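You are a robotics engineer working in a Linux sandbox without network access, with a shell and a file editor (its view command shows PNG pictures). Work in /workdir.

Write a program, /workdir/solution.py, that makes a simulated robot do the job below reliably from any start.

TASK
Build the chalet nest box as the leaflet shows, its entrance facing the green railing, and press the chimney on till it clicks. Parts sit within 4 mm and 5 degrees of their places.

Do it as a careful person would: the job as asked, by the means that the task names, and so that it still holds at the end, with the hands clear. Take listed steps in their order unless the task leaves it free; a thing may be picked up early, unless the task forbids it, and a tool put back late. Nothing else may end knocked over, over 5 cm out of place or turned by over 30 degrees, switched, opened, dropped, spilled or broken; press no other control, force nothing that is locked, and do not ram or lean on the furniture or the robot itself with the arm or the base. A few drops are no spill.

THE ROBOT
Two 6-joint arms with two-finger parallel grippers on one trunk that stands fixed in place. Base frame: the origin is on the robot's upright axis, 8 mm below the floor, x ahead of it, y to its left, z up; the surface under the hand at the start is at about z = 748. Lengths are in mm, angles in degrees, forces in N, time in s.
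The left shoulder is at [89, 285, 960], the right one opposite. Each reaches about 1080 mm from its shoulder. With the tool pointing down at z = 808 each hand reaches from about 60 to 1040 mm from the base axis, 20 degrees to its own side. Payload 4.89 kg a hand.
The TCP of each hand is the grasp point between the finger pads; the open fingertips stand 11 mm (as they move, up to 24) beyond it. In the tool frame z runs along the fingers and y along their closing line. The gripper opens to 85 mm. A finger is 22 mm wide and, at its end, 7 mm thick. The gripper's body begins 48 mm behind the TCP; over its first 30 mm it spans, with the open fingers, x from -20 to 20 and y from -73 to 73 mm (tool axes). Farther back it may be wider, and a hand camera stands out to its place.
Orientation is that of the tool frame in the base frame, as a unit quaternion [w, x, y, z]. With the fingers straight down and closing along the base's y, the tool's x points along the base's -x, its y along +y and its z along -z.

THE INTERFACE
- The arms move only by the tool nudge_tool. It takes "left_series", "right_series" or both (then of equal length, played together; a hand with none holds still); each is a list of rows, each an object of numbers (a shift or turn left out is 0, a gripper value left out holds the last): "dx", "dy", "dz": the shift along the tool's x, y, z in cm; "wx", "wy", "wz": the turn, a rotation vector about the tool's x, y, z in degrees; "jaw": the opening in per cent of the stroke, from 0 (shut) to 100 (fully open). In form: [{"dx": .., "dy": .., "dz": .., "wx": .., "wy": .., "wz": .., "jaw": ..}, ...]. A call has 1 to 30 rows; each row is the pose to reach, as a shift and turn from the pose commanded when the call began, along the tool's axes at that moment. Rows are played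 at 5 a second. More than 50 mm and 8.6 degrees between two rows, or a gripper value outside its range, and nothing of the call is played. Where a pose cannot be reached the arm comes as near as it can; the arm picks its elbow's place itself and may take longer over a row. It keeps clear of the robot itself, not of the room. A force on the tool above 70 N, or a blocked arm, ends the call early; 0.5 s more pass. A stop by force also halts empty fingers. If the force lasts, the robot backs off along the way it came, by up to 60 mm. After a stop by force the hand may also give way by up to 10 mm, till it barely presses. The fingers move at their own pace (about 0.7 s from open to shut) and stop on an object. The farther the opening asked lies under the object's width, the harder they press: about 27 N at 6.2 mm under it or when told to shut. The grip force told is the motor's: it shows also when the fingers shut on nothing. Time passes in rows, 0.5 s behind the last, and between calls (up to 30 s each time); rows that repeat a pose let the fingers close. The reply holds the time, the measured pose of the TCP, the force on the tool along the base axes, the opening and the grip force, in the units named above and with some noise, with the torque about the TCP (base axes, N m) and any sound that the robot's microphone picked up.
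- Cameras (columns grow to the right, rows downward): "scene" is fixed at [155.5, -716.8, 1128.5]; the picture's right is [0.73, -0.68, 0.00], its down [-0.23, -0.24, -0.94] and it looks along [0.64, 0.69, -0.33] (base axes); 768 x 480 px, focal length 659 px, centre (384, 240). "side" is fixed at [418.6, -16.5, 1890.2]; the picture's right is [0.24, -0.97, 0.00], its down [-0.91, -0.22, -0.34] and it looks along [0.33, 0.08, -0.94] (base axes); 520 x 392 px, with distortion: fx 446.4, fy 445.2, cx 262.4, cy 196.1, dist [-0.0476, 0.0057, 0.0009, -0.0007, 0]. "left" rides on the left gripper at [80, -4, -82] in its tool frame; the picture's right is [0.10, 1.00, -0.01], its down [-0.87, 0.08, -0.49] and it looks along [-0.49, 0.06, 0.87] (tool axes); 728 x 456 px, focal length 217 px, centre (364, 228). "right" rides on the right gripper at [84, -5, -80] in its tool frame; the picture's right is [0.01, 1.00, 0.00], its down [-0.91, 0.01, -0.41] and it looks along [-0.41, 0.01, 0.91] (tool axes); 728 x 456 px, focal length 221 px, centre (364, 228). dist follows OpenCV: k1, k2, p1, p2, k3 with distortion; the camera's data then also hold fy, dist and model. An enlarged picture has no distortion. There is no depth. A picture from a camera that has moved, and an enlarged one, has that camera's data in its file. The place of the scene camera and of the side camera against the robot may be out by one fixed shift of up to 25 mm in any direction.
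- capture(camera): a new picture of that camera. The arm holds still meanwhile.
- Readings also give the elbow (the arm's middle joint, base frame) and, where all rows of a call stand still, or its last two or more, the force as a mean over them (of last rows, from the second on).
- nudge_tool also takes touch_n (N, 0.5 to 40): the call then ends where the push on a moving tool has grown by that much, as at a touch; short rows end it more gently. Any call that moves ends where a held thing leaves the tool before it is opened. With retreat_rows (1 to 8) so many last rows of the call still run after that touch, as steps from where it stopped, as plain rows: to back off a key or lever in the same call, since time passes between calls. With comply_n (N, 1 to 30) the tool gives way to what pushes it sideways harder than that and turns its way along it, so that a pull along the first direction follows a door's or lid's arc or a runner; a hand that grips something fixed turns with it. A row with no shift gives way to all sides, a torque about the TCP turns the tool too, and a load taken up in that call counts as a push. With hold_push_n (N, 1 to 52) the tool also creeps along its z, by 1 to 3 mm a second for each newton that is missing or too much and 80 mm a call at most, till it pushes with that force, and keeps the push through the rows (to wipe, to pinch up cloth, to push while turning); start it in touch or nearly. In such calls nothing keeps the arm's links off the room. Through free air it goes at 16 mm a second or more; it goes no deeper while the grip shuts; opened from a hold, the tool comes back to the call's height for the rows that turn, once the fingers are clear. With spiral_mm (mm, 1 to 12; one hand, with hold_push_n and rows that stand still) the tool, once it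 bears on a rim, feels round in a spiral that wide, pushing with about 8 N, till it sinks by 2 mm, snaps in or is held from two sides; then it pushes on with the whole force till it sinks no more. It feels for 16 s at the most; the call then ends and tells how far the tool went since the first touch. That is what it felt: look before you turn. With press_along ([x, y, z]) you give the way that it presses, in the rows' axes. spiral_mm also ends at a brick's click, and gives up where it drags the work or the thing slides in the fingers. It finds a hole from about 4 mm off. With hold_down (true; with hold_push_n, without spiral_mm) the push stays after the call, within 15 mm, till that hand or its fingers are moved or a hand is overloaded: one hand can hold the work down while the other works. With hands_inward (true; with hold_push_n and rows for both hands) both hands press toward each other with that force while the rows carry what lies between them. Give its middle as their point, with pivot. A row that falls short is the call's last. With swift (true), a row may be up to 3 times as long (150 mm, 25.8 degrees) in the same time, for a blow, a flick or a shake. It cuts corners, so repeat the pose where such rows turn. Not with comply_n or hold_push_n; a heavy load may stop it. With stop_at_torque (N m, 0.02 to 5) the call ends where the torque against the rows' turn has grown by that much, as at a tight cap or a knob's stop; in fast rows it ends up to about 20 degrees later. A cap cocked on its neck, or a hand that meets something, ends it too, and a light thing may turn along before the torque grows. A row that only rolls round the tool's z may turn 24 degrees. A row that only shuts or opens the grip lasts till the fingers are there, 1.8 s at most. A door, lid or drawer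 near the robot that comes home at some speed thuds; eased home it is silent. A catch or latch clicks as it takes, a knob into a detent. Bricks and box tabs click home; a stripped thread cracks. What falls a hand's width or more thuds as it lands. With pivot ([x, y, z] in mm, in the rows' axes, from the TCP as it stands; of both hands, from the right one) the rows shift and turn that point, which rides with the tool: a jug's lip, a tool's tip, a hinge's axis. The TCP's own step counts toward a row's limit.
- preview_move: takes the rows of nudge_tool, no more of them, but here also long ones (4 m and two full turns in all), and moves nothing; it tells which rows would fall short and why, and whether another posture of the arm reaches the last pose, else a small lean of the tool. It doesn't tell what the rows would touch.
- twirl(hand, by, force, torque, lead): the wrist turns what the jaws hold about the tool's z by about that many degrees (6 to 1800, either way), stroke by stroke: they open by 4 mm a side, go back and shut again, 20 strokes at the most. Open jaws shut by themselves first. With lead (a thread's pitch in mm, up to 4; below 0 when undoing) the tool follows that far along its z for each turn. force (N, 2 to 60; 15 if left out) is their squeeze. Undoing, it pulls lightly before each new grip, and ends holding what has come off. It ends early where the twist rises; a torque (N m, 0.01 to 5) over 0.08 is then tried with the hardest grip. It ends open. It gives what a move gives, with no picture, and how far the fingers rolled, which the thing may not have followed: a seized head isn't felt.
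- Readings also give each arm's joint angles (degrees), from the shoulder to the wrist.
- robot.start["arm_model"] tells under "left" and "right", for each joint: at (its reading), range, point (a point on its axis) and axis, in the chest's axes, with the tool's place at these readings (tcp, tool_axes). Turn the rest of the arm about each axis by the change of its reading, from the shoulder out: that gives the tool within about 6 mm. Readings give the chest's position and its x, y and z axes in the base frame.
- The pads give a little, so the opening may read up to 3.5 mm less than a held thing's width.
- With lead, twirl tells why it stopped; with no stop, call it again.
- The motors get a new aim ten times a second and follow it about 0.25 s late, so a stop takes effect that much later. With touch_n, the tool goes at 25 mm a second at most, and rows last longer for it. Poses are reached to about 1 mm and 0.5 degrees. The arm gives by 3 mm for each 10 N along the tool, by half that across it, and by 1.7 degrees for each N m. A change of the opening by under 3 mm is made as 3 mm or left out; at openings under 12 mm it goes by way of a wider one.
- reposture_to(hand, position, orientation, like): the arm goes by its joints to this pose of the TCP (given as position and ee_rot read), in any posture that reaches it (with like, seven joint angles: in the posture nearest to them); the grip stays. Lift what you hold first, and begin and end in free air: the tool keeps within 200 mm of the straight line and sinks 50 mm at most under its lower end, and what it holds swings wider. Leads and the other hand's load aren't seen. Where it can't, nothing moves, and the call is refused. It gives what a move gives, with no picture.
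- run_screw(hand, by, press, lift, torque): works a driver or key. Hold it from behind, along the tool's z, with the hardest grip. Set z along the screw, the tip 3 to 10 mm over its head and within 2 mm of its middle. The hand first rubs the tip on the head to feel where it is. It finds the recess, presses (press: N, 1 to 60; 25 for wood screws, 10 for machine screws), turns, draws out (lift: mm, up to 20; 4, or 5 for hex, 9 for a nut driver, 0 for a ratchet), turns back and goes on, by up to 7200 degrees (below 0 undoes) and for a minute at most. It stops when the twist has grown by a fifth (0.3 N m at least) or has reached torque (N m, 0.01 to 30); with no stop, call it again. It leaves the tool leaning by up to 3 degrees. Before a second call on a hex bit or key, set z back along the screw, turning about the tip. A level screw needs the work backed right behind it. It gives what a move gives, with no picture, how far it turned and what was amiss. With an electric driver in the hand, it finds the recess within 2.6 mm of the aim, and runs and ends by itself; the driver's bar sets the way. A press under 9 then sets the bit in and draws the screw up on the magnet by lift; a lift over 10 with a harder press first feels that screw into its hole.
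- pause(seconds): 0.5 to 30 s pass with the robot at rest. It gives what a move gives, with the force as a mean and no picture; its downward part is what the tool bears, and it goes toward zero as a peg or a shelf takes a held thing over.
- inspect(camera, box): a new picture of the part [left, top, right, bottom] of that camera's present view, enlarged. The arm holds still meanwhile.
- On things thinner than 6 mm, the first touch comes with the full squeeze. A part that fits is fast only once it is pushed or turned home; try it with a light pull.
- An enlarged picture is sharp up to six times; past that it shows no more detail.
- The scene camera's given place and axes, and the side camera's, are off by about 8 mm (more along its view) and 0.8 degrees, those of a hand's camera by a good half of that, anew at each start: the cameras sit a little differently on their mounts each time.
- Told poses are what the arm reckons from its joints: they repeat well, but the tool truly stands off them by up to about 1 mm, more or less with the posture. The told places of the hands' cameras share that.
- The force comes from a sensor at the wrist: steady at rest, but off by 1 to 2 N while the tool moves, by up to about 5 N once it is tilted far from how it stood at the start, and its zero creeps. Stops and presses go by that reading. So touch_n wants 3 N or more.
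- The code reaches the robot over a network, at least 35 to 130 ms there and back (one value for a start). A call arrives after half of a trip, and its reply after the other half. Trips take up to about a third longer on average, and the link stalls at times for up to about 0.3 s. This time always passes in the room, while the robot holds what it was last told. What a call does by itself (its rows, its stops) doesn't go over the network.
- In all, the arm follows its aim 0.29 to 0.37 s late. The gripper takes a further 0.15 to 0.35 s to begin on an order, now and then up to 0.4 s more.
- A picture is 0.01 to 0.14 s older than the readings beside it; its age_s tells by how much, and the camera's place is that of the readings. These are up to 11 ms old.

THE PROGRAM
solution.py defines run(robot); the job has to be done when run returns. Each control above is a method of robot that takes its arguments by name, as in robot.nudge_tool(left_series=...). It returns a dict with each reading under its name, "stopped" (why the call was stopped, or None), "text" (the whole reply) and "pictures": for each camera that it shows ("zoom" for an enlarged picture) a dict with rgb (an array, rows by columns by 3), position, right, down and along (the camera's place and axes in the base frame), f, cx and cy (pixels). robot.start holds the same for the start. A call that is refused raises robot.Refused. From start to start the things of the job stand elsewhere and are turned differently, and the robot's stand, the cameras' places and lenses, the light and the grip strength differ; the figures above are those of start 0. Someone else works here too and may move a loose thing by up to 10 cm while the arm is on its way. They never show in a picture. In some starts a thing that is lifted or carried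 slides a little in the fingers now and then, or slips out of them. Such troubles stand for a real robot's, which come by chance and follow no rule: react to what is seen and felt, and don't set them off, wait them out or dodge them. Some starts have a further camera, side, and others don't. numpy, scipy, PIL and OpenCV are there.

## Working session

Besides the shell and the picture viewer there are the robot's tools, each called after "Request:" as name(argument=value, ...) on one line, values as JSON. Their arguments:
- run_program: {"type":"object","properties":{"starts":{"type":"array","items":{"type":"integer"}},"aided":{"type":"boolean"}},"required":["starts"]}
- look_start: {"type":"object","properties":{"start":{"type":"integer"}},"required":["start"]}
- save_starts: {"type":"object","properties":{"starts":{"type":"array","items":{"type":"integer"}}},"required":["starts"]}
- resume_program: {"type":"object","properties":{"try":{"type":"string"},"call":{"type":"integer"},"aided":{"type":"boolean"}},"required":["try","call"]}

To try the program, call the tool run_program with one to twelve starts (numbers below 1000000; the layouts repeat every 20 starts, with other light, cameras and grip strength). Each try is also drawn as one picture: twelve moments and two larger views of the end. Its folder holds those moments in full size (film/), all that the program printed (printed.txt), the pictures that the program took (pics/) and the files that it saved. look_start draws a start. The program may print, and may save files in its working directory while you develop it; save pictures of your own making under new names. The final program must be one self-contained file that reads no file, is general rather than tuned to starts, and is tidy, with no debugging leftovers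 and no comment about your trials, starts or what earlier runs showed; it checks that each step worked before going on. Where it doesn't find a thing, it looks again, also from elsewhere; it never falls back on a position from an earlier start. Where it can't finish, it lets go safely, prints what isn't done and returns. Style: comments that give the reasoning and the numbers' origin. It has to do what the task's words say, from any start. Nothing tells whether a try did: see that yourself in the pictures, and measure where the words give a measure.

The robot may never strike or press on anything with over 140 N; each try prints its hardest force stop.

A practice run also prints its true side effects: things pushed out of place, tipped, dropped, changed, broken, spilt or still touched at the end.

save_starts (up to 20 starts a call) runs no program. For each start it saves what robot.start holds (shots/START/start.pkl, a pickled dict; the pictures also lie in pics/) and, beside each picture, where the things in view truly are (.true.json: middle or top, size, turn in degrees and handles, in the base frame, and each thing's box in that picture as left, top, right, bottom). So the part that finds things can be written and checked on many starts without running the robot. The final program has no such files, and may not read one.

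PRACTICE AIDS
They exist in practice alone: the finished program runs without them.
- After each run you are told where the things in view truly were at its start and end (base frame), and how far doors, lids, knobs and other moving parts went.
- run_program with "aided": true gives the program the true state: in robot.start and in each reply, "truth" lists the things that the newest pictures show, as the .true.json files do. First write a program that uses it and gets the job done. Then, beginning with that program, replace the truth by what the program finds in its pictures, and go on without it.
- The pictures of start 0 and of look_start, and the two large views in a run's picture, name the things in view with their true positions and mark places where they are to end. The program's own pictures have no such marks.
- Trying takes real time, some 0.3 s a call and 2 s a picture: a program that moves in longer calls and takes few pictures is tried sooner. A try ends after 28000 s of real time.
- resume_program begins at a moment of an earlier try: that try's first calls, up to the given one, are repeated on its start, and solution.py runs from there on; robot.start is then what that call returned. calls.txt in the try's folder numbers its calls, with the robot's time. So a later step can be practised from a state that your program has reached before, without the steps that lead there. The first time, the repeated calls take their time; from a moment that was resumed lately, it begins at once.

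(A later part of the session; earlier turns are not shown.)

```bash
cd /workdir && cat src/10_geometry.py src/20_kit.py
```

```text
import functools
import itertools
import re
from collections import namedtuple

import cv2
import numpy as np
from numpy.linalg import inv as inverse
from scipy.optimize import linear_sum_assignment
from scipy.spatial.transform import Rotation

# ======================================================================================
# Poses: 4 x 4 matrices, lengths in mm, angles in degrees
# ======================================================================================

UP = np.array([0.0, 0.0, 1.0])
HANDS = ("left", "right")
SIDE = {"left": 1, "right": -1}
OTHER = {"left": "right", "right": "left"}


def shift(x=0.0, y=0.0, z=0.0):
    pose = np.eye(4)
    pose[:3, 3] = x, y, z
    return pose


def turn(x=0.0, y=0.0, z=0.0):
    """The turn by a rotation vector."""
    pose = np.eye(4)
    pose[:3, :3] = cv2.Rodrigues(np.radians(np.array([x, y, z], float)))[0]
    return pose


def motion(six):
    return shift(*six[:3]) @ turn(*six[3:6])


def as_six(pose):
    return np.r_[pose[:3, 3], Rotation.from_matrix(pose[:3, :3]).as_rotvec(degrees=True)]


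def pose_of(position, rotation):
    pose = shift(*position)
    pose[:3, :3] = rotation.as_matrix()
    return pose


def apply(pose, points):
    return np.asarray(points, float) @ pose[:3, :3].T + pose[:3, 3]


def turned_about(point, rotation_vector, pose):
    """The pose, turned about a point; both the point and the turn are in the base frame."""
    return shift(*point) @ turn(*rotation_vector) @ shift(*-np.asarray(point)) @ pose


def unit(vectors):
    return vectors / np.maximum(np.linalg.norm(vectors, axis=-1, keepdims=True), 1e-9)


def dot(a, b):
    return np.einsum("...i,...i->...", a, b)


def swing(a, b):
    """The rotation vector that takes direction a to direction b by the shortest way."""
    axis = np.cross(a, b)
    return unit(axis) * np.degrees(np.arctan2(np.linalg.norm(axis), np.dot(a, b)))


def tilt(pose):
    """By how much the pose's z leans from the upright."""
    return np.degrees(np.arccos(np.clip(pose[2, 2], -1, 1)))


def heading(vector):
    return np.degrees(np.arctan2(vector[1], vector[0]))


def wrapped(angle):
    return (angle + 180.0) % 360.0 - 180.0


def lattice(*axes):
    return np.stack(np.meshgrid(*axes, indexing="ij"), -1).reshape(-1, len(axes)).astype(float)


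# ======================================================================================
# Shapes: unions of convex prisms, with the edges and faces that a camera can see
# ======================================================================================


class Prism:
    """A convex outline in (x, z), drawn out along y, with edges rounded by `rounding`."""

    def __init__(self, outline, span, colour=None, rounding=0.0, pose=np.eye(4)):
        outline = np.array(outline, float)
        count = len(outline)
        self.colour, self.rounding = colour, rounding
        near, far = (apply(pose, np.insert(outline, 1, y, axis=1)) for y in span)
        self.corners = np.vstack([near, far])
        self.faces = [np.array([near[i], near[(i + 1) % count], far[(i + 1) % count], far[i]])
                      for i in range(count)] + [near, far]
        planes = []
        for face in self.faces:
            normal = unit(np.cross(face[1] - face[0], face[2] - face[1]))
            normal *= np.sign(normal @ (face[0] - self.corners.mean(0)))
            planes.append(np.r_[normal, -normal @ face[0]])
        self.planes = np.array(planes)
        normals = self.planes[:, :3]
        self.edges = []
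        for i in range(count):
            j = (i + 1) % count
            self.edges += [(near[i], near[j], normals[i], normals[-2]),
                           (far[i], far[j], normals[i], normals[-1]),
                           (near[j], far[j], normals[i], normals[j])]


def block(xs, ys, zs, colour=None, rounding=0.0, pose=np.eye(4)):
    outline = [(xs[0], zs[0]), (xs[1], zs[0]), (xs[1], zs[1]), (xs[0], zs[1])]
    return Prism(outline, ys, colour, rounding, pose)


class Shape:
    """Prisms and flat circles (pose with z out of the face, radius, colour round about)."""

    def __init__(self, prisms, circles=(), visible=True):
        self.prisms = prisms
        most = max(len(prism.planes) for prism in prisms)
        self.planes = np.array([np.resize(prism.planes, (most, 4)) for prism in prisms], np.float32)
        self.corners = np.vstack([prism.corners for prism in prisms])
        self.low, self.high = self.corners.min(0), self.corners.max(0)
        self.middle = (self.low + self.high) / 2
        self.radius = np.linalg.norm(self.high - self.middle)
        if visible:
            self._sample_edges(circles)
            self._sample_faces()

    def _heights(self, points):
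        """How far each point lies outside each plane: prisms x faces x points."""
        return self.planes[..., :3] @ np.asarray(points, np.float32).T + self.planes[..., 3:]

    def distance(self, points):
        """A lower bound of the distance to the shape, below 0 inside it."""
        return self._heights(points).max(1).min(0)

    def blocks(self, eye, points, margin):
        """Whether the shape, grown by the margin, lies between the eye and each point."""
        rays = points - eye
        with np.errstate(divide="ignore", invalid="ignore"):
            a, b = (self.low - margin - eye) / rays, (self.high + margin - eye) / rays
            hit = np.maximum(np.minimum(a, b).max(1), 0) < np.minimum(np.maximum(a, b).min(1), 1)
            if hit.any():
                start, end = self._heights(eye[None]) - margin, self._heights(points[hit]) - margin
                cut = start / (start - end)
                enter = np.where(start >= end, cut, 0).max(1, initial=0)
                leave = np.where(start < end, cut, 1).min(1, initial=1)
                hit[hit] = (enter < leave).any(0)
        return hit

    def _sample_edges(self, circles):
        """Points along the edges, each with its tangent and the normals of its two faces."""
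        rows = []
        for prism in self.prisms:
            alike = Shape([p for p in self.prisms if p.colour == prism.colour], visible=False)
            for start, end, first, second in prism.edges:
                length = np.linalg.norm(end - start)
                if length < 5:
                    continue
                # Short edges are sampled more densely: they alone fix a part along its length.
                count = int(round(1.3 * np.sqrt(length - 3)))
                tangent = (end - start) / length
                points = start + np.outer(1.5 + (np.arange(count) + 0.5) / count * (length - 3), tangent)
                probes = [points + 0.3 * way for way in (first - second, second - first, first + second)]
                free = np.array([self.distance(probe) > 0 for probe in probes])
                seam = np.any([alike.distance(probe) <= 0 for probe in probes], 0)
                for point, open_ in zip(points[~seam], free.T[~seam]):
                    if open_.all():
                        faces, rounding = (first, second, first + second), prism.rounding
                    elif open_[0] != open_[1]:    # where it stands on something of another colour
                        faces, rounding = ((first, first, second) if open_[0] else (second, second, first)), 0
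                    else:
                        continue
                    rows.append((point, tangent, *faces, rounding, COLOURS.index(prism.colour)))
        for pose, radius, colour in circles:
            for angle in np.arange(0, 360, 24):
                spoke = pose @ turn(z=angle)
                rows.append((apply(spoke, [radius, 0, 0]), spoke[:3, 1], spoke[:3, 2], spoke[:3, 2],
                             -spoke[:3, 0], 0, COLOURS.index(colour)))
        (self.edge, self.tangent, self.first, self.second, self.outward, self.rounding,
         self.edge_colour) = map(np.array, zip(*rows))

    def _sample_faces(self):
        """Points on the open faces, clear of their edges, with normal and colour."""
        rows = []
        for prism in self.prisms:
            for face, plane in zip(prism.faces, prism.planes):
                along = unit(face[1] - face[0])
                axes = np.array([along, np.cross(plane[:3], along)])
                flat = (face - face[0]) @ axes.T
                size = np.ptp(flat, axis=0)
                counts = np.maximum(np.sqrt(size) * 0.8 - 0.8, 1).astype(int)
                grid = lattice(*[(np.arange(n) + 0.5) / n for n in counts]) * size + flat.min(0)
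                points = face[0] + grid @ axes
                rim = np.sort(points @ prism.planes[:, :3].T + prism.planes[:, 3], 1)[:, -2]
                for point in points[(rim < -1.6) & (self.distance(points + plane[:3]) > 0.5)]:
                    rows.append((point, plane[:3], COLOURS.index(prism.colour)))
        self.skin, self.skin_normal, self.skin_colour = map(np.array, zip(*rows))

    def contour(self, eye):
        """The edges that face the eye: sample numbers, points, outward ways, which are outlines.

        A rounded edge shows where the line of sight grazes it, or, with both of its faces in
        view, half way round.
        """
        sight = unit(eye - self.edge)
        facing = np.array([dot(self.first, sight), dot(self.second, sight)])
        outward = unit(np.cross(self.tangent, sight))
        outward *= np.where(dot(outward, self.outward) < 0, -1, 1)[:, None]
        both = self.first + self.second
        cosine = dot(self.first, self.second)
        outline = (facing.min(0) < 0.04) | (cosine > 0.999)
        rim = np.where(outline[:, None], outward, unit(both))
        points = self.edge + self.rounding[:, None] * (rim - both / (1 + cosine)[:, None])
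        seen = np.flatnonzero((facing.max(0) > 0.08) & (np.abs(dot(self.tangent, sight)) < 0.95))
        seen = seen[~self.blocks(eye, self.edge[seen] + 0.4 * unit(both[seen]), 0.0)]
        return seen, points[seen], outward[seen], outline[seen]


class Body:
    """A shape at a pose."""

    def __init__(self, kind, shape, pose, margin=0.8):
        self.kind, self.shape, self.pose = kind, shape, pose
        self.margin = margin    # edges that it all but hides are not used either

    def at(self, pose):
        return Body(self.kind, self.shape, pose, self.margin)

    @property
    def middle(self):
        return apply(self.pose, self.shape.middle)

    @property
    def corners(self):
        return apply(self.pose, self.shape.corners)

    def distance(self, points):
        return self.shape.distance(apply(inverse(self.pose), points))

    def hides(self, eye, points):
        back = inverse(self.pose)
        return self.shape.blocks(apply(back, eye), apply(back, points), self.margin)


# ======================================================================================
# The kit.  Its sizes were measured in rectified close pictures and are given for a kit whose
# long logs are 180 mm long; a kit is larger or smaller as a whole, by a factor that is
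# measured at the start.  Each part has x along it, y across it and z up from its foot.
# ======================================================================================

# A hue is (log red/green, log green/blue), less that of the grey table.  Each material has a
# sector of that plane: (least and most strength, least and most angle).  The sectors are wide,
# since light and paint vary; parts are told apart by their shape.
SECTORS = {"pale": (0.075, 0.50, 8, 112), "brown": (0.15, 1.00, 8, 82), "red": (0.24, 1.50, -30, 36),
           "green": (0.12, 1.00, 112, 195), "grey": (-1.0, 0.12, -400, 400), "paper": (-1.0, 0.25, -400, 400)}
COLOURS = list(SECTORS)

THICK = (-7.0, 7.0)                    # logs, gables and ridge beam alike
NOTCH_HALF, NOTCH_DEPTH = 7.8, 10.2    # so a joint has 0.8 mm of play to either side
LOG_HEIGHT = 40.0
CORNER_X, CORNER_Y = 68.0, 55.0        # the walls' crossings, from the middle of the box
DECK = 26.0                            # the floor's top; its railing stands at +x
PITCH, APEX = 35.0, 65.1               # a gable's slopes, and the height at which they would meet
PEG_DOWN, PEG_LENGTH = 49.0, 9.5       # a peg stands square to the slope, so far down from the apex
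RING_HEIGHT, RING_RADIUS = 27.3, 16.5  # the green ring round the entrance, on both faces
RIDGE_SEAT, RIDGE_NOTCH, RIDGE_HEIGHT, TENON = 51.6, 6.0, 32.0, 13.0
HOLE_Y, BATTEN_Y = 22.0, -6.0          # from a roof board's middle toward the ridge


class Kit:
    """The parts' shapes at one scale, and the leaflet's steps."""

    def __init__(self, scale):
        self.scale = scale
        gable = self._gable()
        self.shapes = {"floor": self._floor(), "long log": self._log(90, CORNER_X, "brown"),
                       "short log": self._log(75, CORNER_Y, "pale"), "entrance gable": gable,
                       "plain gable": gable, "ridge beam": self._ridge(), "roof board": self._board(),
                       "chimney": self._chimney()}
        self.steps = [(kind, self.scaled(place)) for kind, place in self._leaflet()]

    def scaled(self, pose):
        return shift(*pose[:3, 3] * (self.scale - 1)) @ pose

    def body(self, kind, pose):
        return Body(kind, self.shapes[kind], pose)

    @staticmethod
    def _leaflet():
        """Each part with its place on the floor, in order; each course lies half a log higher."""
        sides = [shift(y=way * CORNER_Y) for way in (1, -1)]
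        ends = [shift(x=way * CORNER_X) @ turn(z=90) for way in (1, -1)]
        for course in range(5):
            for wall in ends if course % 2 else sides:
                yield "short log" if course % 2 else "long log", shift(z=DECK + course * LOG_HEIGHT / 2) @ wall
        eaves = shift(z=DECK + 5 * LOG_HEIGHT / 2)
        yield "entrance gable", eaves @ ends[0]
        yield "plain gable", eaves @ ends[1]
        ridge = eaves @ shift(z=RIDGE_SEAT - RIDGE_NOTCH)
        yield "ridge beam", ridge
        for yaw in (0, 180):
            yield "roof board", eaves @ shift(z=APEX) @ turn(z=yaw) @ turn(x=PITCH) @ shift(y=-PEG_DOWN - HOLE_Y)
        yield "chimney", ridge @ shift(z=RIDGE_HEIGHT)

    def _bar(self, xs, ys, zs, colour, rounding=0.0, pose=np.eye(4)):
        return block(*np.array([xs, ys, zs]) * self.scale, colour, rounding, self.scaled(pose))

    def _beside_notches(self, half, notch, *looks):
        spans = [(-half, -notch - NOTCH_HALF), (NOTCH_HALF - notch, notch - NOTCH_HALF), (notch + NOTCH_HALF, half)]
        return [self._bar(span, THICK, *looks) for span in spans]

    def _at_notches(self, notch, *looks):
        return [self._bar((x - NOTCH_HALF, x + NOTCH_HALF), THICK, *looks) for x in (-notch, notch)]

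    def _log(self, half, notch, colour):
        return Shape(self._beside_notches(half, notch, (0, LOG_HEIGHT), colour, 1.4)
                     + self._at_notches(notch, (NOTCH_DEPTH, LOG_HEIGHT - NOTCH_DEPTH), colour, 0.3))

    def _floor(self):
        prisms = [self._bar((-99.6, 129.7), (-95, 95), (1.6, DECK), "brown", 1.5),
                  self._bar((118, 125.3), (-85, 85), (49, 52.3), "green", 0.5)]
        prisms += [self._bar((119, 123), (y - 4.8, y + 4.8), (DECK, 49), "green") for y in range(-80, 81, 20)]
        for way in (1, -1):    # the sills are the upper halves of short logs
            sill = shift(way * CORNER_X, 0, DECK) @ turn(z=90)
            prisms += self._beside_notches(75, CORNER_Y, (0, LOG_HEIGHT / 2), "pale", 1.4, sill)
            prisms += self._at_notches(CORNER_Y, (0, LOG_HEIGHT / 2 - NOTCH_DEPTH), "pale", 0.3, sill)
        return Shape(prisms)

    def _gable(self):
        prisms = self._beside_notches(75, CORNER_Y, (0, NOTCH_DEPTH), "pale", 1)
        prisms.append(self._bar((-NOTCH_HALF, NOTCH_HALF), THICK, (NOTCH_DEPTH, RIDGE_SEAT), "pale", 0.3))
        slope = [(x, APEX - x * np.tan(np.radians(PITCH))) for x in (75, NOTCH_HALF)]
        half = np.array([(NOTCH_HALF, NOTCH_DEPTH), (75, NOTCH_DEPTH)] + slope) * self.scale
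        for way in (1, -1):
            peg = shift(z=APEX) @ turn(y=way * PITCH) @ shift(x=way * PEG_DOWN)
            prisms += [Prism(half * [way, 1], np.array(THICK) * self.scale, "pale", 1),
                       self._bar((-3, 3), (-3, 3), (0, PEG_LENGTH), "brown", 2.2, peg)]
        return Shape(prisms)

    def _ridge(self):
        return Shape(self._beside_notches(100, CORNER_X, (0, RIDGE_NOTCH), "green", 1)
                     + [self._bar((-100, 100), THICK, (RIDGE_NOTCH, RIDGE_HEIGHT), "green", 1),
                        self._bar((-5, 5), (-5, 5), (RIDGE_HEIGHT, RIDGE_HEIGHT + TENON), "brown", 1.5)])

    def _board(self):
        holes = [(self.scaled(shift(way * CORNER_X, HOLE_Y, 8)), 4 * self.scale, "red") for way in (1, -1)]
        return Shape([self._bar((-100, 100), (-58, 58), (0, 8), "red", 0.5),
                      self._bar((-85, 85), np.add(THICK, BATTEN_Y), (8, 22), "brown", 1.5)], holes)

    def _chimney(self):
        return Shape([self._bar((-14, 14), (-14, 14), (0, 33), "grey", 0.8),
                      self._bar((-16, 16), (-16, 16), (33, 37), "red", 0.8)])


def fingertip(gap):
    """How far the fingertips stand beyond the TCP: they swing on 57 mm links, 11 to 24 mm."""
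    return np.sqrt(57.0 ** 2 - (gap / 2 - 6.0) ** 2) - 33.0


def gripper_shape(gap):
    """The gripper in the tool frame, as measured in a picture taken along its x."""
    inner, tip = gap / 2, fingertip(gap)
    prisms = [block((-37, 37), (-40, 40), (-200, -85)), block((-16, 16), (-30, 30), (-85, -49))]
    for way in (90, -90):
        finger = [(inner, tip), (inner + 7, tip), (inner + 13.5, tip - 8), (inner + 13.5, tip - 36), (inner, tip - 36)]
        knuckle = [(inner, tip - 36), (inner + 13.5, tip - 36), (inner + 31, tip - 42), (68 + gap / 17, -68),
                   (60, -85), (min(inner, 6), -85), (min(inner, 6), -70)]
        prisms += [Prism(finger, (-11, 11), pose=turn(z=way)), Prism(knuckle, (-18, 18), pose=turn(z=way))]
    return Shape(prisms, visible=False)
```

```bash
cd /workdir && cat src/30_vision.py
```

```text
# ======================================================================================
# Pictures, and the fitting of a shape's edges to the edges in them
# ======================================================================================


def hue_of(rgb):
    """Colour without brightness; the offset keeps the grain of dark pixels down."""
    logs = np.log(np.asarray(rgb, np.float32) + 6.0)
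    return np.stack([logs[..., 0] - logs[..., 1], logs[..., 1] - logs[..., 2]], -1)


class Camera:
    """What is learnt about one camera at this start."""

    def __init__(self):
        self.mount = np.eye(4)    # from the place it is told to have to its true place
        self.grey = None          # the hue in which it shows the table


class Picture:
    def __init__(self, data, camera, screens=()):
        self.camera = camera
        self.screens = list(screens)    # the robot's own hands, as they stood
        self.rgb = cv2.GaussianBlur(np.asarray(data["rgb"], np.float32), (0, 0), 0.7)
        self.size = np.array(self.rgb.shape[1::-1])
        self.focal = data["f"]
        self.centre = np.array([data["cx"], data["cy"]]) - 0.5    # pixel 0 spans 0 to 1
        axes = np.array([data["right"], data["down"], data["along"]]).T
        self.told = pose_of(data["position"], Rotation.from_matrix(axes))

    @property
    def pose(self):
        return self.told @ self.camera.mount

    @property
    def eye(self):
        return self.pose[:3, 3]

    def project(self, points):
        local = apply(inverse(self.pose), points)
        depth = np.maximum(local[..., 2], 1.0)
        return self.centre + self.focal * local[..., :2] / depth[..., None], depth

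    def rays(self, pixels):
        return unit(np.c_[(pixels - self.centre) / self.focal, np.ones(len(pixels))])

    def frames(self, points, border=3):
        pixels, depth = self.project(points)
        return (depth > 20) & (pixels > border).all(-1) & (pixels < self.size - 1 - border).all(-1)

    def shows(self, points, others=()):
        seen, eye = self.frames(points), self.eye
        for body in self.screens + list(others):
            if seen.any():
                seen[seen] = ~body.hides(eye, points[seen])
        return seen

    def sample(self, pixels):
        """The colours at a two-dimensional array of pixels."""
        return cv2.remap(self.rgb, pixels.astype(np.float32), None, cv2.INTER_LINEAR,
                         borderMode=cv2.BORDER_REPLICATE)

    def likeness(self, rgb, colour):
        """How well colours suit a material (its number in COLOURS), from 0 to 1."""
        least, most, first, last = np.moveaxis(np.array(list(SECTORS.values()), np.float32)[colour], -1, 0)
        hue = hue_of(rgb) - self.camera.grey
        strength = np.hypot(hue[..., 0], hue[..., 1])
        angle = (np.degrees(np.arctan2(hue[..., 1], hue[..., 0])) + 90) % 360 - 90
        fits = (ramp(strength - least, 0.05) * ramp(most - strength, 0.05)
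                * ramp(angle - first, 12) * ramp(last - angle, 12))
        # In strong light the tops of pale parts burn out and lose their hue.
        return np.maximum(fits, ramp(rgb[..., 1] - 238, 10) * (colour == COLOURS.index("pale")))


def ramp(value, width):
    """A soft step at 0."""
    return np.clip(value / width + 0.5, 0, 1)


class Edges:
    """For each visible edge point of a body, the picture's edges on a line across it."""

    # Brightness and two colour differences: shadows change the first alone, so it counts less.
    CHANNELS = np.array([[1 / 3, 1 / 3, 1 / 3], [1.5, -1.5, 0], [0, 1.5, -1.5]], np.float32)

    def __init__(self, picture, body, others, reach):
        shape, rotation = body.shape, body.pose[:3, :3]
        index, points, outward, outline = shape.contour(apply(inverse(body.pose), picture.eye))
        points = apply(body.pose, points)
        seen = picture.shows(points, others)
        self.picture, self.count = picture, int(seen.sum())
        self.index, self.points, self.outline = index[seen], points[seen], outline[seen]
        if not self.count:
            return
        self.outward = outward[seen] @ rotation.T
        self.pixels = picture.project(self.points)[0]
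        along = unit(picture.project(self.points + shape.tangent[self.index] @ rotation.T)[0] - self.pixels)
        step = picture.project(self.points + self.outward)[0] - self.pixels
        step -= along * dot(step, along)[:, None]
        self.per_mm = np.linalg.norm(step, axis=1)
        self.across = unit(step)
        self.half = int(np.clip(reach * np.median(self.per_mm), 3, 90)) + 3
        line = np.arange(-self.half, self.half + 1)
        pixels = self.pixels[:, None] + line[None, :, None] * self.across[:, None]
        rgb = sum(picture.sample(pixels + side * along[:, None]) for side in (-1.2, 0, 1.2)) / 3
        slope = np.linalg.norm(np.gradient(rgb @ self.CHANNELS.T, axis=1), axis=2)

        # An edge is a peak of the slope, placed between pixels by a parabola.  It counts by its
        # contrast, and by how well the colour just inside it suits the part.
        before, after = np.roll(slope, 1, 1), np.roll(slope, -1, 1)
        contrast = slope / (rgb.mean(2) + 30)
        peak = (slope > before) & (slope >= after) & (np.abs(line) < self.half - 1)
        inside = picture.likeness(np.roll(rgb, 2, 1), shape.edge_colour[self.index][:, None])
        self.merit = peak * contrast ** 2 / (contrast ** 2 + 0.04 ** 2) * (0.1 + 0.9 * inside)
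        place = line + 0.5 * (after - before) / np.maximum(2 * slope - before - after, 1e-6)
        best = np.argsort(-self.merit, axis=1)[:, :6]
        self.peak_merit = np.take_along_axis(self.merit, best, 1)
        self.peak_offset = np.take_along_axis(place * peak, best, 1) / self.per_mm[:, None]

    def rates(self, frame):
        """How each edge point moves outward (mm) per mm and degree of a motion in that frame."""
        lever = np.radians(np.cross(self.points - frame[:3, 3], self.outward))
        return np.hstack([self.outward @ frame[:3, :3], lever @ frame[:3, :3]])

    def match(self, expected, tolerance):
        """The offset (mm) of the best edge near each expected offset, and how good it is."""
        spread = np.hypot(tolerance, 0.7 / self.per_mm)[:, None]
        merit = self.peak_merit * np.exp(-0.5 * ((self.peak_offset - np.reshape(expected, (-1, 1))) / spread) ** 2)
        best = merit.argmax(1)[:, None]
        return np.take_along_axis(self.peak_offset, best, 1)[:, 0], np.take_along_axis(merit, best, 1)[:, 0]

    def weights(self, merit):
        """1 / variance.  Where a crease shows depends on the light, so outlines count more."""
        return merit / (np.where(self.outline, 0.4, 0.9) ** 2 + (0.6 / self.per_mm) ** 2)

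    def votes(self, offsets, tolerance):
        """The summed merit of the edges near each row of offsets (trials x points, mm)."""
        blur = max(tolerance * np.median(self.per_mm), 0.8)
        soft = cv2.GaussianBlur(self.merit.astype(np.float32), (2 * int(3 * blur) + 1, 1), blur)
        soft = np.minimum(soft * blur * 2.5, 1) * np.where(self.outline, 1, 0.4)[:, None].astype(np.float32)
        soft[:, [0, -1]] = 0
        column = np.clip(offsets * self.per_mm.astype(np.float32) + self.half + 0.5, 0, 2 * self.half)
        return soft[np.arange(self.count), column.astype(np.int32)].sum(1)


def settle(edges, rates, doubt, start, drift, tolerances):
    """Robust least squares for parameters that move the edges at the given rates.

    `doubt` is each parameter's standard deviation before the pictures, `drift` how far it has
    already been taken from that first guess.
    """
    answer, firmness = np.array(start, float), 1 / np.square(doubt)
    for tolerance in tolerances:
        matrix, pull = np.diag(firmness), -firmness * drift
        for found, rate in zip(edges, rates):
            offset, merit = found.match(rate @ answer, tolerance)
            weighted = rate.T * found.weights(merit)
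            matrix, pull = matrix + weighted @ rate, pull + weighted @ offset
        answer = np.linalg.solve(matrix, pull)
    return answer


def best_trial(edges, rates, spans, steps, tolerance):
    """The best parameters on a grid, which a nearby wrong edge cannot trap."""
    trials = lattice(*[np.arange(-int(span / step), int(span / step) + 1) * step
                       for span, step in zip(spans, steps)]).astype(np.float32)
    score = sum(found.votes(trials @ rate.T.astype(np.float32), tolerance) for found, rate in zip(edges, rates))
    return trials[np.argmax(score * (1 - 0.01 * np.square(trials / spans).sum(1)))]


# Standard deviations (mm, degrees) along and about x, y, z before a fit.
ON_TABLE = np.array([10, 10, 0.05, 0.01, 0.01, 10])
FREE = np.array([10, 10, 10, 10, 10, 10.0])


def edges_in(pictures, body, others, reach):
    found = [Edges(picture, body, others, reach) for picture in pictures]
    return [edges for edges in found if edges.count >= 6]


def fit_motion(bodies, pictures, others, frame, doubt, search=None):
    """The motion (in the base frame) that lays the bodies' edges on those in the pictures.

    `search` is how far each of the six motions in `frame` is tried on a grid first.
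    """
    moved, drift = np.eye(4), np.zeros(6)
    rounds = [(2.5, (1.2, 0.9, 0.7, 0.5)), (1.5, (0.5, 0.4, 0.4))]
    if search is not None:
        search = np.array(search, float)
        tried = np.flatnonzero(search)
        lever = np.repeat([1, np.radians(0.7 * bodies[0].shape.radius)], 3)[tried]
        # The grid is as fine as about 4000 trials allow.
        step = max(1.0, (np.prod(2 * search[tried] * lever) / 4000) ** (1 / len(tried)))
        rounds.insert(0, (np.linalg.norm(search[tried] * lever), (step, step, 0.7 * step)))
    for reach, tolerances in rounds:
        now = [body.at(moved @ body.pose) for body in bodies]
        edges = [found for body in now for found in edges_in(pictures, body, without(now, body) + others, reach)]
        if not edges:
            break
        rates, start = [found.rates(moved @ frame) for found in edges], np.zeros(6)
        if search is not None:
            start[tried] = best_trial(edges, [rate[:, tried] for rate in rates], search[tried],
                                      step / lever, 0.6 * step)
            search = None
        change = settle(edges, rates, doubt, start, drift, tolerances)
        drift += change
        moved = moved @ frame @ motion(change) @ inverse(frame)
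    return moved


def fit(body, pictures, others, doubt, search=None):
    """One body, fitted by motions in a level frame at its middle that is headed along it."""
    frame = shift(*body.middle) @ turn(z=heading(body.pose[:3, 0]))
    return body.at(fit_motion([body], pictures, others, frame, doubt, search) @ body.pose)


def colour_support(body, pictures, others):
    """The share of the body's visible surface that has its colour, and how many points tell."""
    shape, votes = body.shape, [np.zeros(0)]
    normals = shape.skin_normal @ body.pose[:3, :3].T
    points = apply(body.pose, shape.skin) + normals
    for picture in pictures:
        seen = dot(normals, unit(picture.eye - points)) > 0.25
        seen[seen] = picture.shows(points[seen], [body] + list(others))
        if seen.any():
            rgb = picture.sample(picture.project((points - normals)[seen])[0][None])[0]
            votes.append(picture.likeness(rgb, shape.skin_colour[seen]))
    votes = np.concatenate(votes)
    return votes.sum() / max(len(votes), 1), len(votes)


def support(body, pictures, others):
    """How well the pictures bear the body out, by its outline and its colour: 0 to 1."""
    edges = edges_in(pictures, body, others, 1.5)
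    merits = np.concatenate([np.zeros(3)] + [found.match(0, 0.5)[1][found.outline] for found in edges])
    return merits.mean() * colour_support(body, pictures, others)[0]


def best_pictures(pictures, body, count):
    """Those that show the most of the body, and largest."""
    points = apply(body.pose, body.shape.skin[::3])

    def worth(picture):
        return picture.shows(points).mean() ** 2 * picture.focal ** 0.5 / np.linalg.norm(picture.eye - body.middle)

    return sorted(pictures, key=worth)[-count:]
```

```bash
cd /workdir && cat src/40_search.py
```

```text
# ======================================================================================
# Finding things whose place is not known
# ======================================================================================

# The searched stretch of the base frame covers all that the arms can reach ahead of them.
MAP_CORNER, MAP_CELLS, CELL = np.array([100.0, -950.0]), (650, 1000), 2.0
LAYER = 10.0
TOLD_LEVEL = 748.0
MOUNT_DOUBT = np.array([5, 5, 7, 0.5, 0.5, 0.5])
SURE = 0.3


def from_above(picture, image, height):
    """An image of the picture's size, laid on the map as if all of it lay at that height."""
    lens = np.array([[picture.focal, 0, picture.centre[0]], [0, picture.focal, picture.centre[1]], [0, 0, 1]])
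    cells = np.array([[0, CELL, MAP_CORNER[0]], [CELL, 0, MAP_CORNER[1]], [0, 0, height], [0, 0, 1]])
    return cv2.warpPerspective(image, lens @ inverse(picture.pose)[:3] @ cells, MAP_CELLS[::-1],
                               flags=cv2.INTER_LINEAR | cv2.WARP_INVERSE_MAP)


def open_view(picture, level, others=()):
    """1 at the pixels that look down on the table, at 25 degrees or more, past the fingers."""
    columns, rows = picture.size // 8
    pixels = lattice(np.arange(rows), np.arange(columns))[:, ::-1] * 8 + 3.5
    rays = picture.rays(pixels) @ picture.pose[:3, :3].T
    free = rays[:, 2] < -np.sin(np.radians(25))
    free[free] = picture.shows(picture.eye + rays[free] * (level - picture.eye[2]) / rays[free, 2:], others)
    return cv2.resize(free.reshape(rows, columns).astype(np.float32), tuple(picture.size.tolist())) ** 4


class Occupancy:
    """Where wood, red and green may be, in layers over the table.

    A cell is empty if a picture shows bare table through it.  A part of another colour in
    front of it tells nothing.
    """

    FAMILY = np.array([0, 0, 1, 2, -1])    # by COLOURS: both woods are one, grey cannot be told

    def __init__(self, pictures, table, others=(), layers=6):
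        self.table, level = table, table[2, 3]
        sums = np.zeros((layers, *MAP_CELLS, 4), np.float32)
        for picture in pictures:
            pale, brown, red, green = np.moveaxis(picture.likeness(picture.rgb[:, :, None], np.arange(4)), 2, 0)
            wood = np.maximum(pale, brown)
            image = np.dstack([wood, red, green, 1 - np.max([wood, red, green], 0)])
            image = (image * open_view(picture, level, others)[..., None]).astype(np.float32)
            for layer in range(layers):
                sums[layer] += from_above(picture, image, level + (layer + 0.5) * LAYER)
        for layer in sums:
            against = 3 * layer[..., 3:] + 0.1 * layer.sum(2, keepdims=True) + 0.05
            layer /= layer + against
        self.cells = sums[..., :3].copy()

    def at(self, spots, offsets, family):
        """The cells at map spots (n x 2) plus offsets (m x 3, mm; z from the table): n x m."""
        strides = np.array(self.cells.strides) // self.cells.itemsize
        layer = np.clip(offsets[:, 2] // LAYER, 0, len(self.cells) - 1)
        steps = np.c_[layer, np.rint(offsets[:, :2] / CELL), family].astype(int)
        return self.cells.take((spots @ strides[1:3])[:, None] + steps @ strides, mode="clip")

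    def candidates(self, shape, rest, count, slack=4.0):
        """Poses at which the shape, resting so, is filled and has air round it; best first."""
        family = self.FAMILY[shape.skin_colour]
        points, normals = apply(rest, shape.skin), shape.skin_normal @ rest[:3, :3].T
        inner, outer = points - 0.7 * slack * normals, points + slack * normals
        inside = np.flatnonzero(family >= 0)
        around = (family >= 0) & (shape.distance(apply(inverse(rest), outer)) > 0.7 * slack)
        # Each side and each colour counts alike, however small: the ends tell long from short.
        sides = [np.flatnonzero(around & (normals[:, axis] * way > 0.55)) for axis in (0, 1) for way in (-1, 1)]
        sides = [side[::len(side) // 8 + 1] for side in sides if len(side)]
        fills = [inside[family[inside] == one] for one in np.unique(family[inside])]
        fills = [fill[::len(fill) // 30 + 1] for fill in fills if len(fill) > 5]
        main = max(fills, key=len)
        core = main[np.argsort(np.linalg.norm(inner[main, :2], axis=1))[[0, -1, -2, -3]]]
        stride = int(slack // 3)
        spots = lattice(*[np.arange(0, n, stride) for n in MAP_CELLS]).astype(int)
        spots = spots[self.at(spots, inner[core[:1]] * UP, family[core[:1]])[:, 0] > 0.3]
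        on_table = (MAP_CORNER + spots * CELL - self.table[:2, 3]) @ self.table[:2, :2]
        spots = spots[(np.abs(on_table) < TABLE_HALF).all(1)]
        found = [np.zeros((0, 4))]
        for yaw in range(0, 360, 3):
            filled, empty = apply(turn(z=yaw), inner), apply(turn(z=yaw), outer)
            likely = spots[self.at(spots, filled[core], family[core]).mean(1) > 0.4]
            score = (np.mean([self.at(likely, filled[fill], family[fill]).mean(1) for fill in fills], 0)
                     - np.mean([self.at(likely, empty[side], family[side]).mean(1) for side in sides], 0))
            found.append(np.c_[score, MAP_CORNER + likely * CELL, np.full(len(likely), yaw)][score > 0.22])
        found, poses = np.vstack(found), []
        while len(found) and len(poses) < count:
            _, x, y, yaw = found[found[:, 0].argmax()]
            frame = shift(x, y, self.table[2, 3]) @ turn(z=yaw)
            poses.append(frame @ rest)
            apart = np.abs((found[:, 1:3] - [x, y]) @ frame[:2, :2])
            found = found[(apart > [25, 12]).any(1) | (np.abs(wrapped(2 * (found[:, 3] - yaw))) > 40)]
        return poses


def resting(shape, lean=np.eye(4), height=0.0):
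    """The shape's pose when it is turned so, with its middle over the origin and its foot at z = height."""
    middle, foot = apply(lean, shape.middle), apply(lean, shape.corners)[:, 2].min()
    return shift(-middle[0], -middle[1], height - foot) @ lean


def overlap(first, second):
    """Whether two bodies claim the same room."""
    return near(first, second) and any(
        (a.distance(apply(b.pose, b.shape.skin - 3 * b.shape.skin_normal)) < 0).mean() > 0.08
        for a, b in ((first, second), (second, first)))


def near(first, second):
    return np.linalg.norm(first.middle - second.middle) < first.shape.radius + second.shape.radius


def without(bodies, body):
    return [other for other in bodies if other is not body]


def cameras_of(pictures):
    return list(dict.fromkeys(picture.camera for picture in pictures))


def table_hue(pictures):
    """The commonest hue among the pixels that are neither dark nor strongly coloured."""
    rgb = np.vstack([picture.rgb[:picture.size[1] * 2 // 3:4, ::4].reshape(-1, 3) for picture in pictures])
    hues = hue_of(rgb[(rgb[:, 1] > 60) & (rgb.max(1) < 245)])
    grey = np.array([0.03, 0.07], np.float32)    # the table is a slightly warm grey
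    for radius in (0.2, 0.12, 0.08, 0.05, 0.05):
        grey = np.median(hues[np.linalg.norm(hues - grey, axis=1) < radius], 0)
    return grey


def features(picture):
    """Rays (in the camera's axes) through a picture's marked points, and their descriptions."""
    grey = cv2.cvtColor(picture.rgb, cv2.COLOR_RGB2GRAY).astype(np.uint8)
    finder = cv2.SIFT_create(1200, contrastThreshold=0.012, enable_precise_upscale=True)
    points, looks = finder.detectAndCompute(grey, None)
    rays = picture.rays(np.array([point.pt for point in points]))
    free = picture.shows(apply(picture.pose, 300 * rays))
    return rays[free], np.sqrt(looks / looks.sum(1, keepdims=True))[free]


def calibrate(pictures):
    """Set the cameras' mounts so that rays to the same marks meet.

    A hand camera sits up to a centimetre off its told place, a joint has 0.8 mm of play.  The
    wood's grain and the leaflet's print serve as marks, so nothing need be recognised yet.
    """
    marks, pairs = [features(picture) for picture in pictures], []
    for i, j in itertools.combinations(range(len(pictures)), 2):
        unlike = 1 - marks[i][1] @ marks[j][1].T
        mate, nearest = unlike.argmin(1), np.partition(unlike, 1, axis=1)
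        sure = (nearest[:, 0] < 0.55 * nearest[:, 1]) & (unlike.argmin(0)[mate] == np.arange(len(mate)))
        pairs.append((np.tile([i, j], (sure.sum(), 1)), np.stack([marks[i][0][sure], marks[j][0][mate[sure]]], 1)))
    views, rays = map(np.concatenate, zip(*pairs))
    cameras = cameras_of(pictures)

    def misses(mounts):
        """Set the mounts, and tell by how many pixels the two rays of each pair pass each other."""
        for camera, mount in zip(cameras, mounts.reshape(-1, 6)):
            camera.mount = motion(mount)
        poses = np.array([picture.pose for picture in pictures])[views]
        eyes, ways = poses[..., :3, 3], np.einsum("...ij,...j->...i", poses[..., :3, :3], rays)
        normals = np.cross((eyes[:, 0] - eyes[:, 1])[:, None], ways)
        return pictures[0].focal * dot(normals[:, 0], ways[:, 1]) / np.linalg.norm(normals, axis=(1, 2))

    firmness = np.tile(MOUNT_DOUBT, len(cameras)) ** -2.0
    mounts = np.zeros(len(firmness))
    for tolerance in (6, 4, 3, 2, 1.5, 1, 0.7, 0.5, 0.4, 0.4):
        miss = misses(mounts)
        rates = np.array([(misses(mounts + 0.001 * one) - miss) / 0.001 for one in np.eye(len(mounts))])
        weighted = rates * (tolerance / (tolerance ** 2 + miss ** 2)) ** 2
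        mounts -= np.linalg.solve(weighted @ rates.T + np.diag(firmness), weighted @ miss + firmness * mounts)
    misses(mounts)


def table_level(pictures):
    """The height at which the grain of the bare table, seen from all sides, falls together."""
    grains = []
    for picture in pictures:
        logs = np.log(picture.rgb.mean(2) + 10)
        grain = np.clip(logs - cv2.GaussianBlur(logs, (0, 0), 4), -0.05, 0.05)
        bare = cv2.erode(picture.likeness(cv2.blur(picture.rgb, (3, 3)), COLOURS.index("grey")), np.ones((9, 9)))
        grains.append((grain * bare * open_view(picture, TOLD_LEVEL)).astype(np.float32))

    def agreement(level):
        return np.square(sum(from_above(picture, grain, level) for picture, grain in zip(pictures, grains))).sum()

    rough = max(TOLD_LEVEL + np.arange(-30, 25, 3), key=agreement)
    return max(rough + np.arange(-2, 2.1, 0.5), key=agreement)


def adjust(pictures, bodies, kit, reaches):
    """Refine the mounts, the table's height, the kit's size and the parts' places together."""
    cameras = cameras_of(pictures)
    doubt = np.r_[5, 0.05, np.tile(MOUNT_DOUBT / 3, len(cameras)), np.tile([5, 5, 5], len(bodies))]
    drift = np.zeros(len(doubt))
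    mounts, places = np.split(np.arange(2, len(doubt)), [6 * len(cameras)])
    mounts, places = mounts.reshape(-1, 6), places.reshape(-1, 3)
    for reach in reaches:
        edges, rates = [], []
        for body, place in zip(bodies, places):
            for found in edges_in(best_pictures(pictures, body, 8), body, without(bodies, body), reach):
                rate = np.zeros((found.count, len(doubt)))
                rate[:, [*place, 0]] = found.rates(body.pose)[:, [0, 1, 5, 2]]
                rate[:, 1] = dot(found.points - body.pose[:3, 3], found.outward)
                rate[:, mounts[cameras.index(found.picture.camera)]] = -found.rates(found.picture.pose)
                edges.append(found)
                rates.append(rate)
        change = settle(edges, rates, doubt, 0 * drift, drift, reach / np.array([3, 3, 4, 5]))
        drift += change
        kit = Kit(kit.scale * (1 + change[1]))
        bodies = [kit.body(body.kind, body.pose @ shift(x, y, change[0]) @ turn(z=yaw))
                  for body, (x, y, yaw) in zip(bodies, change[places])]
        for camera, mount in zip(cameras, change[mounts]):
            camera.mount = camera.mount @ motion(mount)
    return bodies, kit


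def find_floor(pictures, occupancy):
    """The floor, with the kit of its size, and how well the pictures bear it out."""
    kits, found = [Kit(scale) for scale in (1.0, 0.92, 0.96, 1.04, 1.08)], [(0, None, None)]
    for pose in occupancy.candidates(kits[0].shapes["floor"], shift(x=-15), 3, slack=12):
        views = best_pictures(pictures, kits[0].body("floor", pose), 4)
        for kit in kits:
            floor = fit(kit.body("floor", pose), views, [], [10, 10, 2, 0.01, 0.01, 10], (16, 16, 0, 0, 0, 6))
            found.append((support(floor, views, []), floor, kit))
        if max(one[0] for one in found) > 0.35:
            break
    return max(found, key=lambda one: one[0])


def ring_shade(gable, pictures, others, scale):
    """The red in the ring's place over the red beside it: about 1 if plain, 0.4 at the entrance."""
    ratios = []
    for picture, way in itertools.product(pictures, (1, -1)):
        face = gable.pose @ shift(0, way * THICK[1] * scale, RING_HEIGHT * scale) @ turn(x=-90 * way)
        if dot(unit(picture.eye - face[:3, 3]), face[:3, 2]) > 0.25:
            spokes = np.array([turn(z=angle)[:3, 0] for angle in range(0, 360, 20)]) * scale
            ring, beside = apply(face, spokes * RING_RADIUS), apply(face, spokes * (RING_RADIUS + 8))
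            seen = picture.shows(ring, others) & picture.shows(beside, others)
            reds = picture.sample(picture.project(np.array([ring, beside]))[0])[..., 0]
            ratios += list((reds[0] / (reds[1] + 1))[seen])
    return np.median(ratios) if len(ratios) > 5 else None


def likeliest(kit, body, pictures, others):
    """The body or, if that fits better, a part of like shape at its place; with its support."""
    rivals = [body]
    if body.kind.endswith(("log", "gable")):
        rivals += [fit(kit.body(kind, body.pose), pictures, others, ON_TABLE, (18, 3, 0, 0, 0, 2))
                   for kind in ("long log", "short log", "plain gable") if kit.shapes[kind] is not body.shape]
    return max(((support(one, pictures, others), one) for one in rivals), key=lambda option: option[0])


def find_parts(pictures, occupancy, kit, wanted, known, leans):
    """Parts of the wanted kinds, resting in one of the given ways, that are not yet known."""
    trials = []
    for kind in sorted({kind.replace("entrance", "plain") for kind in wanted}):
        shape = kit.shapes[kind]
        for lean in leans(kind):
            for pose in occupancy.candidates(shape, resting(shape, lean), 25):
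                views = best_pictures(pictures, kit.body(kind, pose), 4)
                for yaw in (0, 180) if kind == "roof board" else (0,):
                    body = kit.body(kind, turned_about(apply(pose, shape.middle), yaw * UP, pose))
                    body = fit(body, views, known, ON_TABLE, (9, 9, 0, 0, 0, 400 / shape.radius))
                    trials.append((support(body, views, known), body, views))
    # The best are taken first.  What they hide no longer counts against the others.
    found, wanted = [], list(wanted)
    while trials:
        trials.sort(key=lambda trial: trial[0])
        score, body, views = trials.pop()
        if score < SURE:
            break
        # Close neighbours may have drawn it off, along or across; so try farther in both ways.
        for search in ((5, 16, 0, 0, 0, 8), (30, 3, 0, 0, 0, 2)):
            body = max(body, fit(body, views, known + found, ON_TABLE, search),
                       key=lambda one: support(one, views, known + found))
        body = likeliest(kit, body, views, known + found)[1]
        if "gable" in body.kind:
            shade = ring_shade(body, best_pictures(pictures, body, 10), known + found, kit.scale)
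            if shade is None:
                continue
            body.kind = "entrance gable" if shade < 0.8 else "plain gable"
        if body.kind in wanted and not any(overlap(body, other) for other in known + found):
            wanted.remove(body.kind)
            found.append(body)
            trials = [(support(one, views, known + found) if near(one, body) else score, one, views)
                      for score, one, views in trials if not overlap(one, body)]
    return found


def upright(kind):
    return [np.eye(4)]


def fallen(kind):
    """The ways in which a part can lie on its side."""
    return [] if kind == "roof board" else [turn(x=90)]


# The furniture, measured in the pictures: half the table top's depth and width; a wall stands
# 18 mm beyond its left end, and the balcony's rail, 300 mm higher, 45 mm beyond its far edge.
TABLE_HALF = np.array([394.0, 639.0])
WALL_Y, RAIL_X, RAIL_Z = 657.0, 439.0, 305.0


def find_table(pictures, level):
    """The pose of the table top's middle, x away from the robot: the best-edged rectangle."""
    slopes, seen = np.zeros((2, *MAP_CELLS, 3), np.float32), np.zeros(MAP_CELLS, np.float32)
    for picture in pictures:
        logs = cv2.GaussianBlur(from_above(picture, np.log(picture.rgb + 20), level), (0, 0), 2)
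        valid = cv2.erode(from_above(picture, open_view(picture, level), level), np.ones((13, 13)))
        seen += valid
        # Slopes of what is not at this height lie elsewhere in each picture, and average out.
        slopes += np.array(np.gradient(logs, axis=(0, 1))) * valid[..., None]
    slopes /= seen[..., None] + 1
    middle = np.array(MAP_CELLS) / 2
    half_x, half_y = (TABLE_HALF / CELL).astype(int)
    best = (-1, None)
    for yaw in np.arange(-30, 30.1, 0.75):
        axes = turn(z=yaw)[:2, :2]
        warp = cv2.getRotationMatrix2D(tuple(middle[::-1]), -yaw, 1)
        along_x, along_y = (cv2.warpAffine(np.minimum(np.abs(np.tensordot(axis.astype(np.float32), slopes, 1)).sum(2), 0.08),
                                           warp, MAP_CELLS[::-1]) for axis in axes.T)
        long_sides = np.pad(cv2.blur(along_x, (2 * half_y, 1), borderType=cv2.BORDER_CONSTANT), ((half_x, half_x), (0, 0)))
        ends = np.pad(cv2.blur(along_y, (1, 2 * half_x), borderType=cv2.BORDER_CONSTANT), ((0, 0), (half_y, half_y)))
        score = (np.sqrt(np.abs([long_sides[:-2 * half_x], long_sides[2 * half_x:],
                                 ends[:, :-2 * half_y], ends[:, 2 * half_y:]]))).sum(0)
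        if score.max() > best[0]:
            cell = middle + axes @ (np.unravel_index(score.argmax(), score.shape) - middle)
            best = (score.max(), shift(*(MAP_CORNER + cell * CELL), level) @ turn(z=yaw))
    return best[1]


def find_furniture(pictures, table):
    """What the arms have to keep off.  The leaflet leans on its stand behind the table's middle."""
    sheet = Shape([block((0, 280), (-195, 195), (-3, 0), "paper", pose=turn(y=-60))])
    leaflet = Body("leaflet", sheet, table @ shift(195, 15), margin=3)
    leaflet = fit(leaflet, pictures, [], ON_TABLE, (50, 50, 0, 0, 0, 6))
    room = Shape([block((-900, 900), (WALL_Y, WALL_Y + 300), (-100, 2000)),
                  block((RAIL_X, RAIL_X + 300), (-2000, 2000), (-100, RAIL_Z))], visible=False)
    top = Shape([block((-TABLE_HALF[0], TABLE_HALF[0]), (-2000, TABLE_HALF[1]), (-300, 0))], visible=False)
    return [leaflet, Body("wall and rail", room, table), Body("table", top, table)]
```

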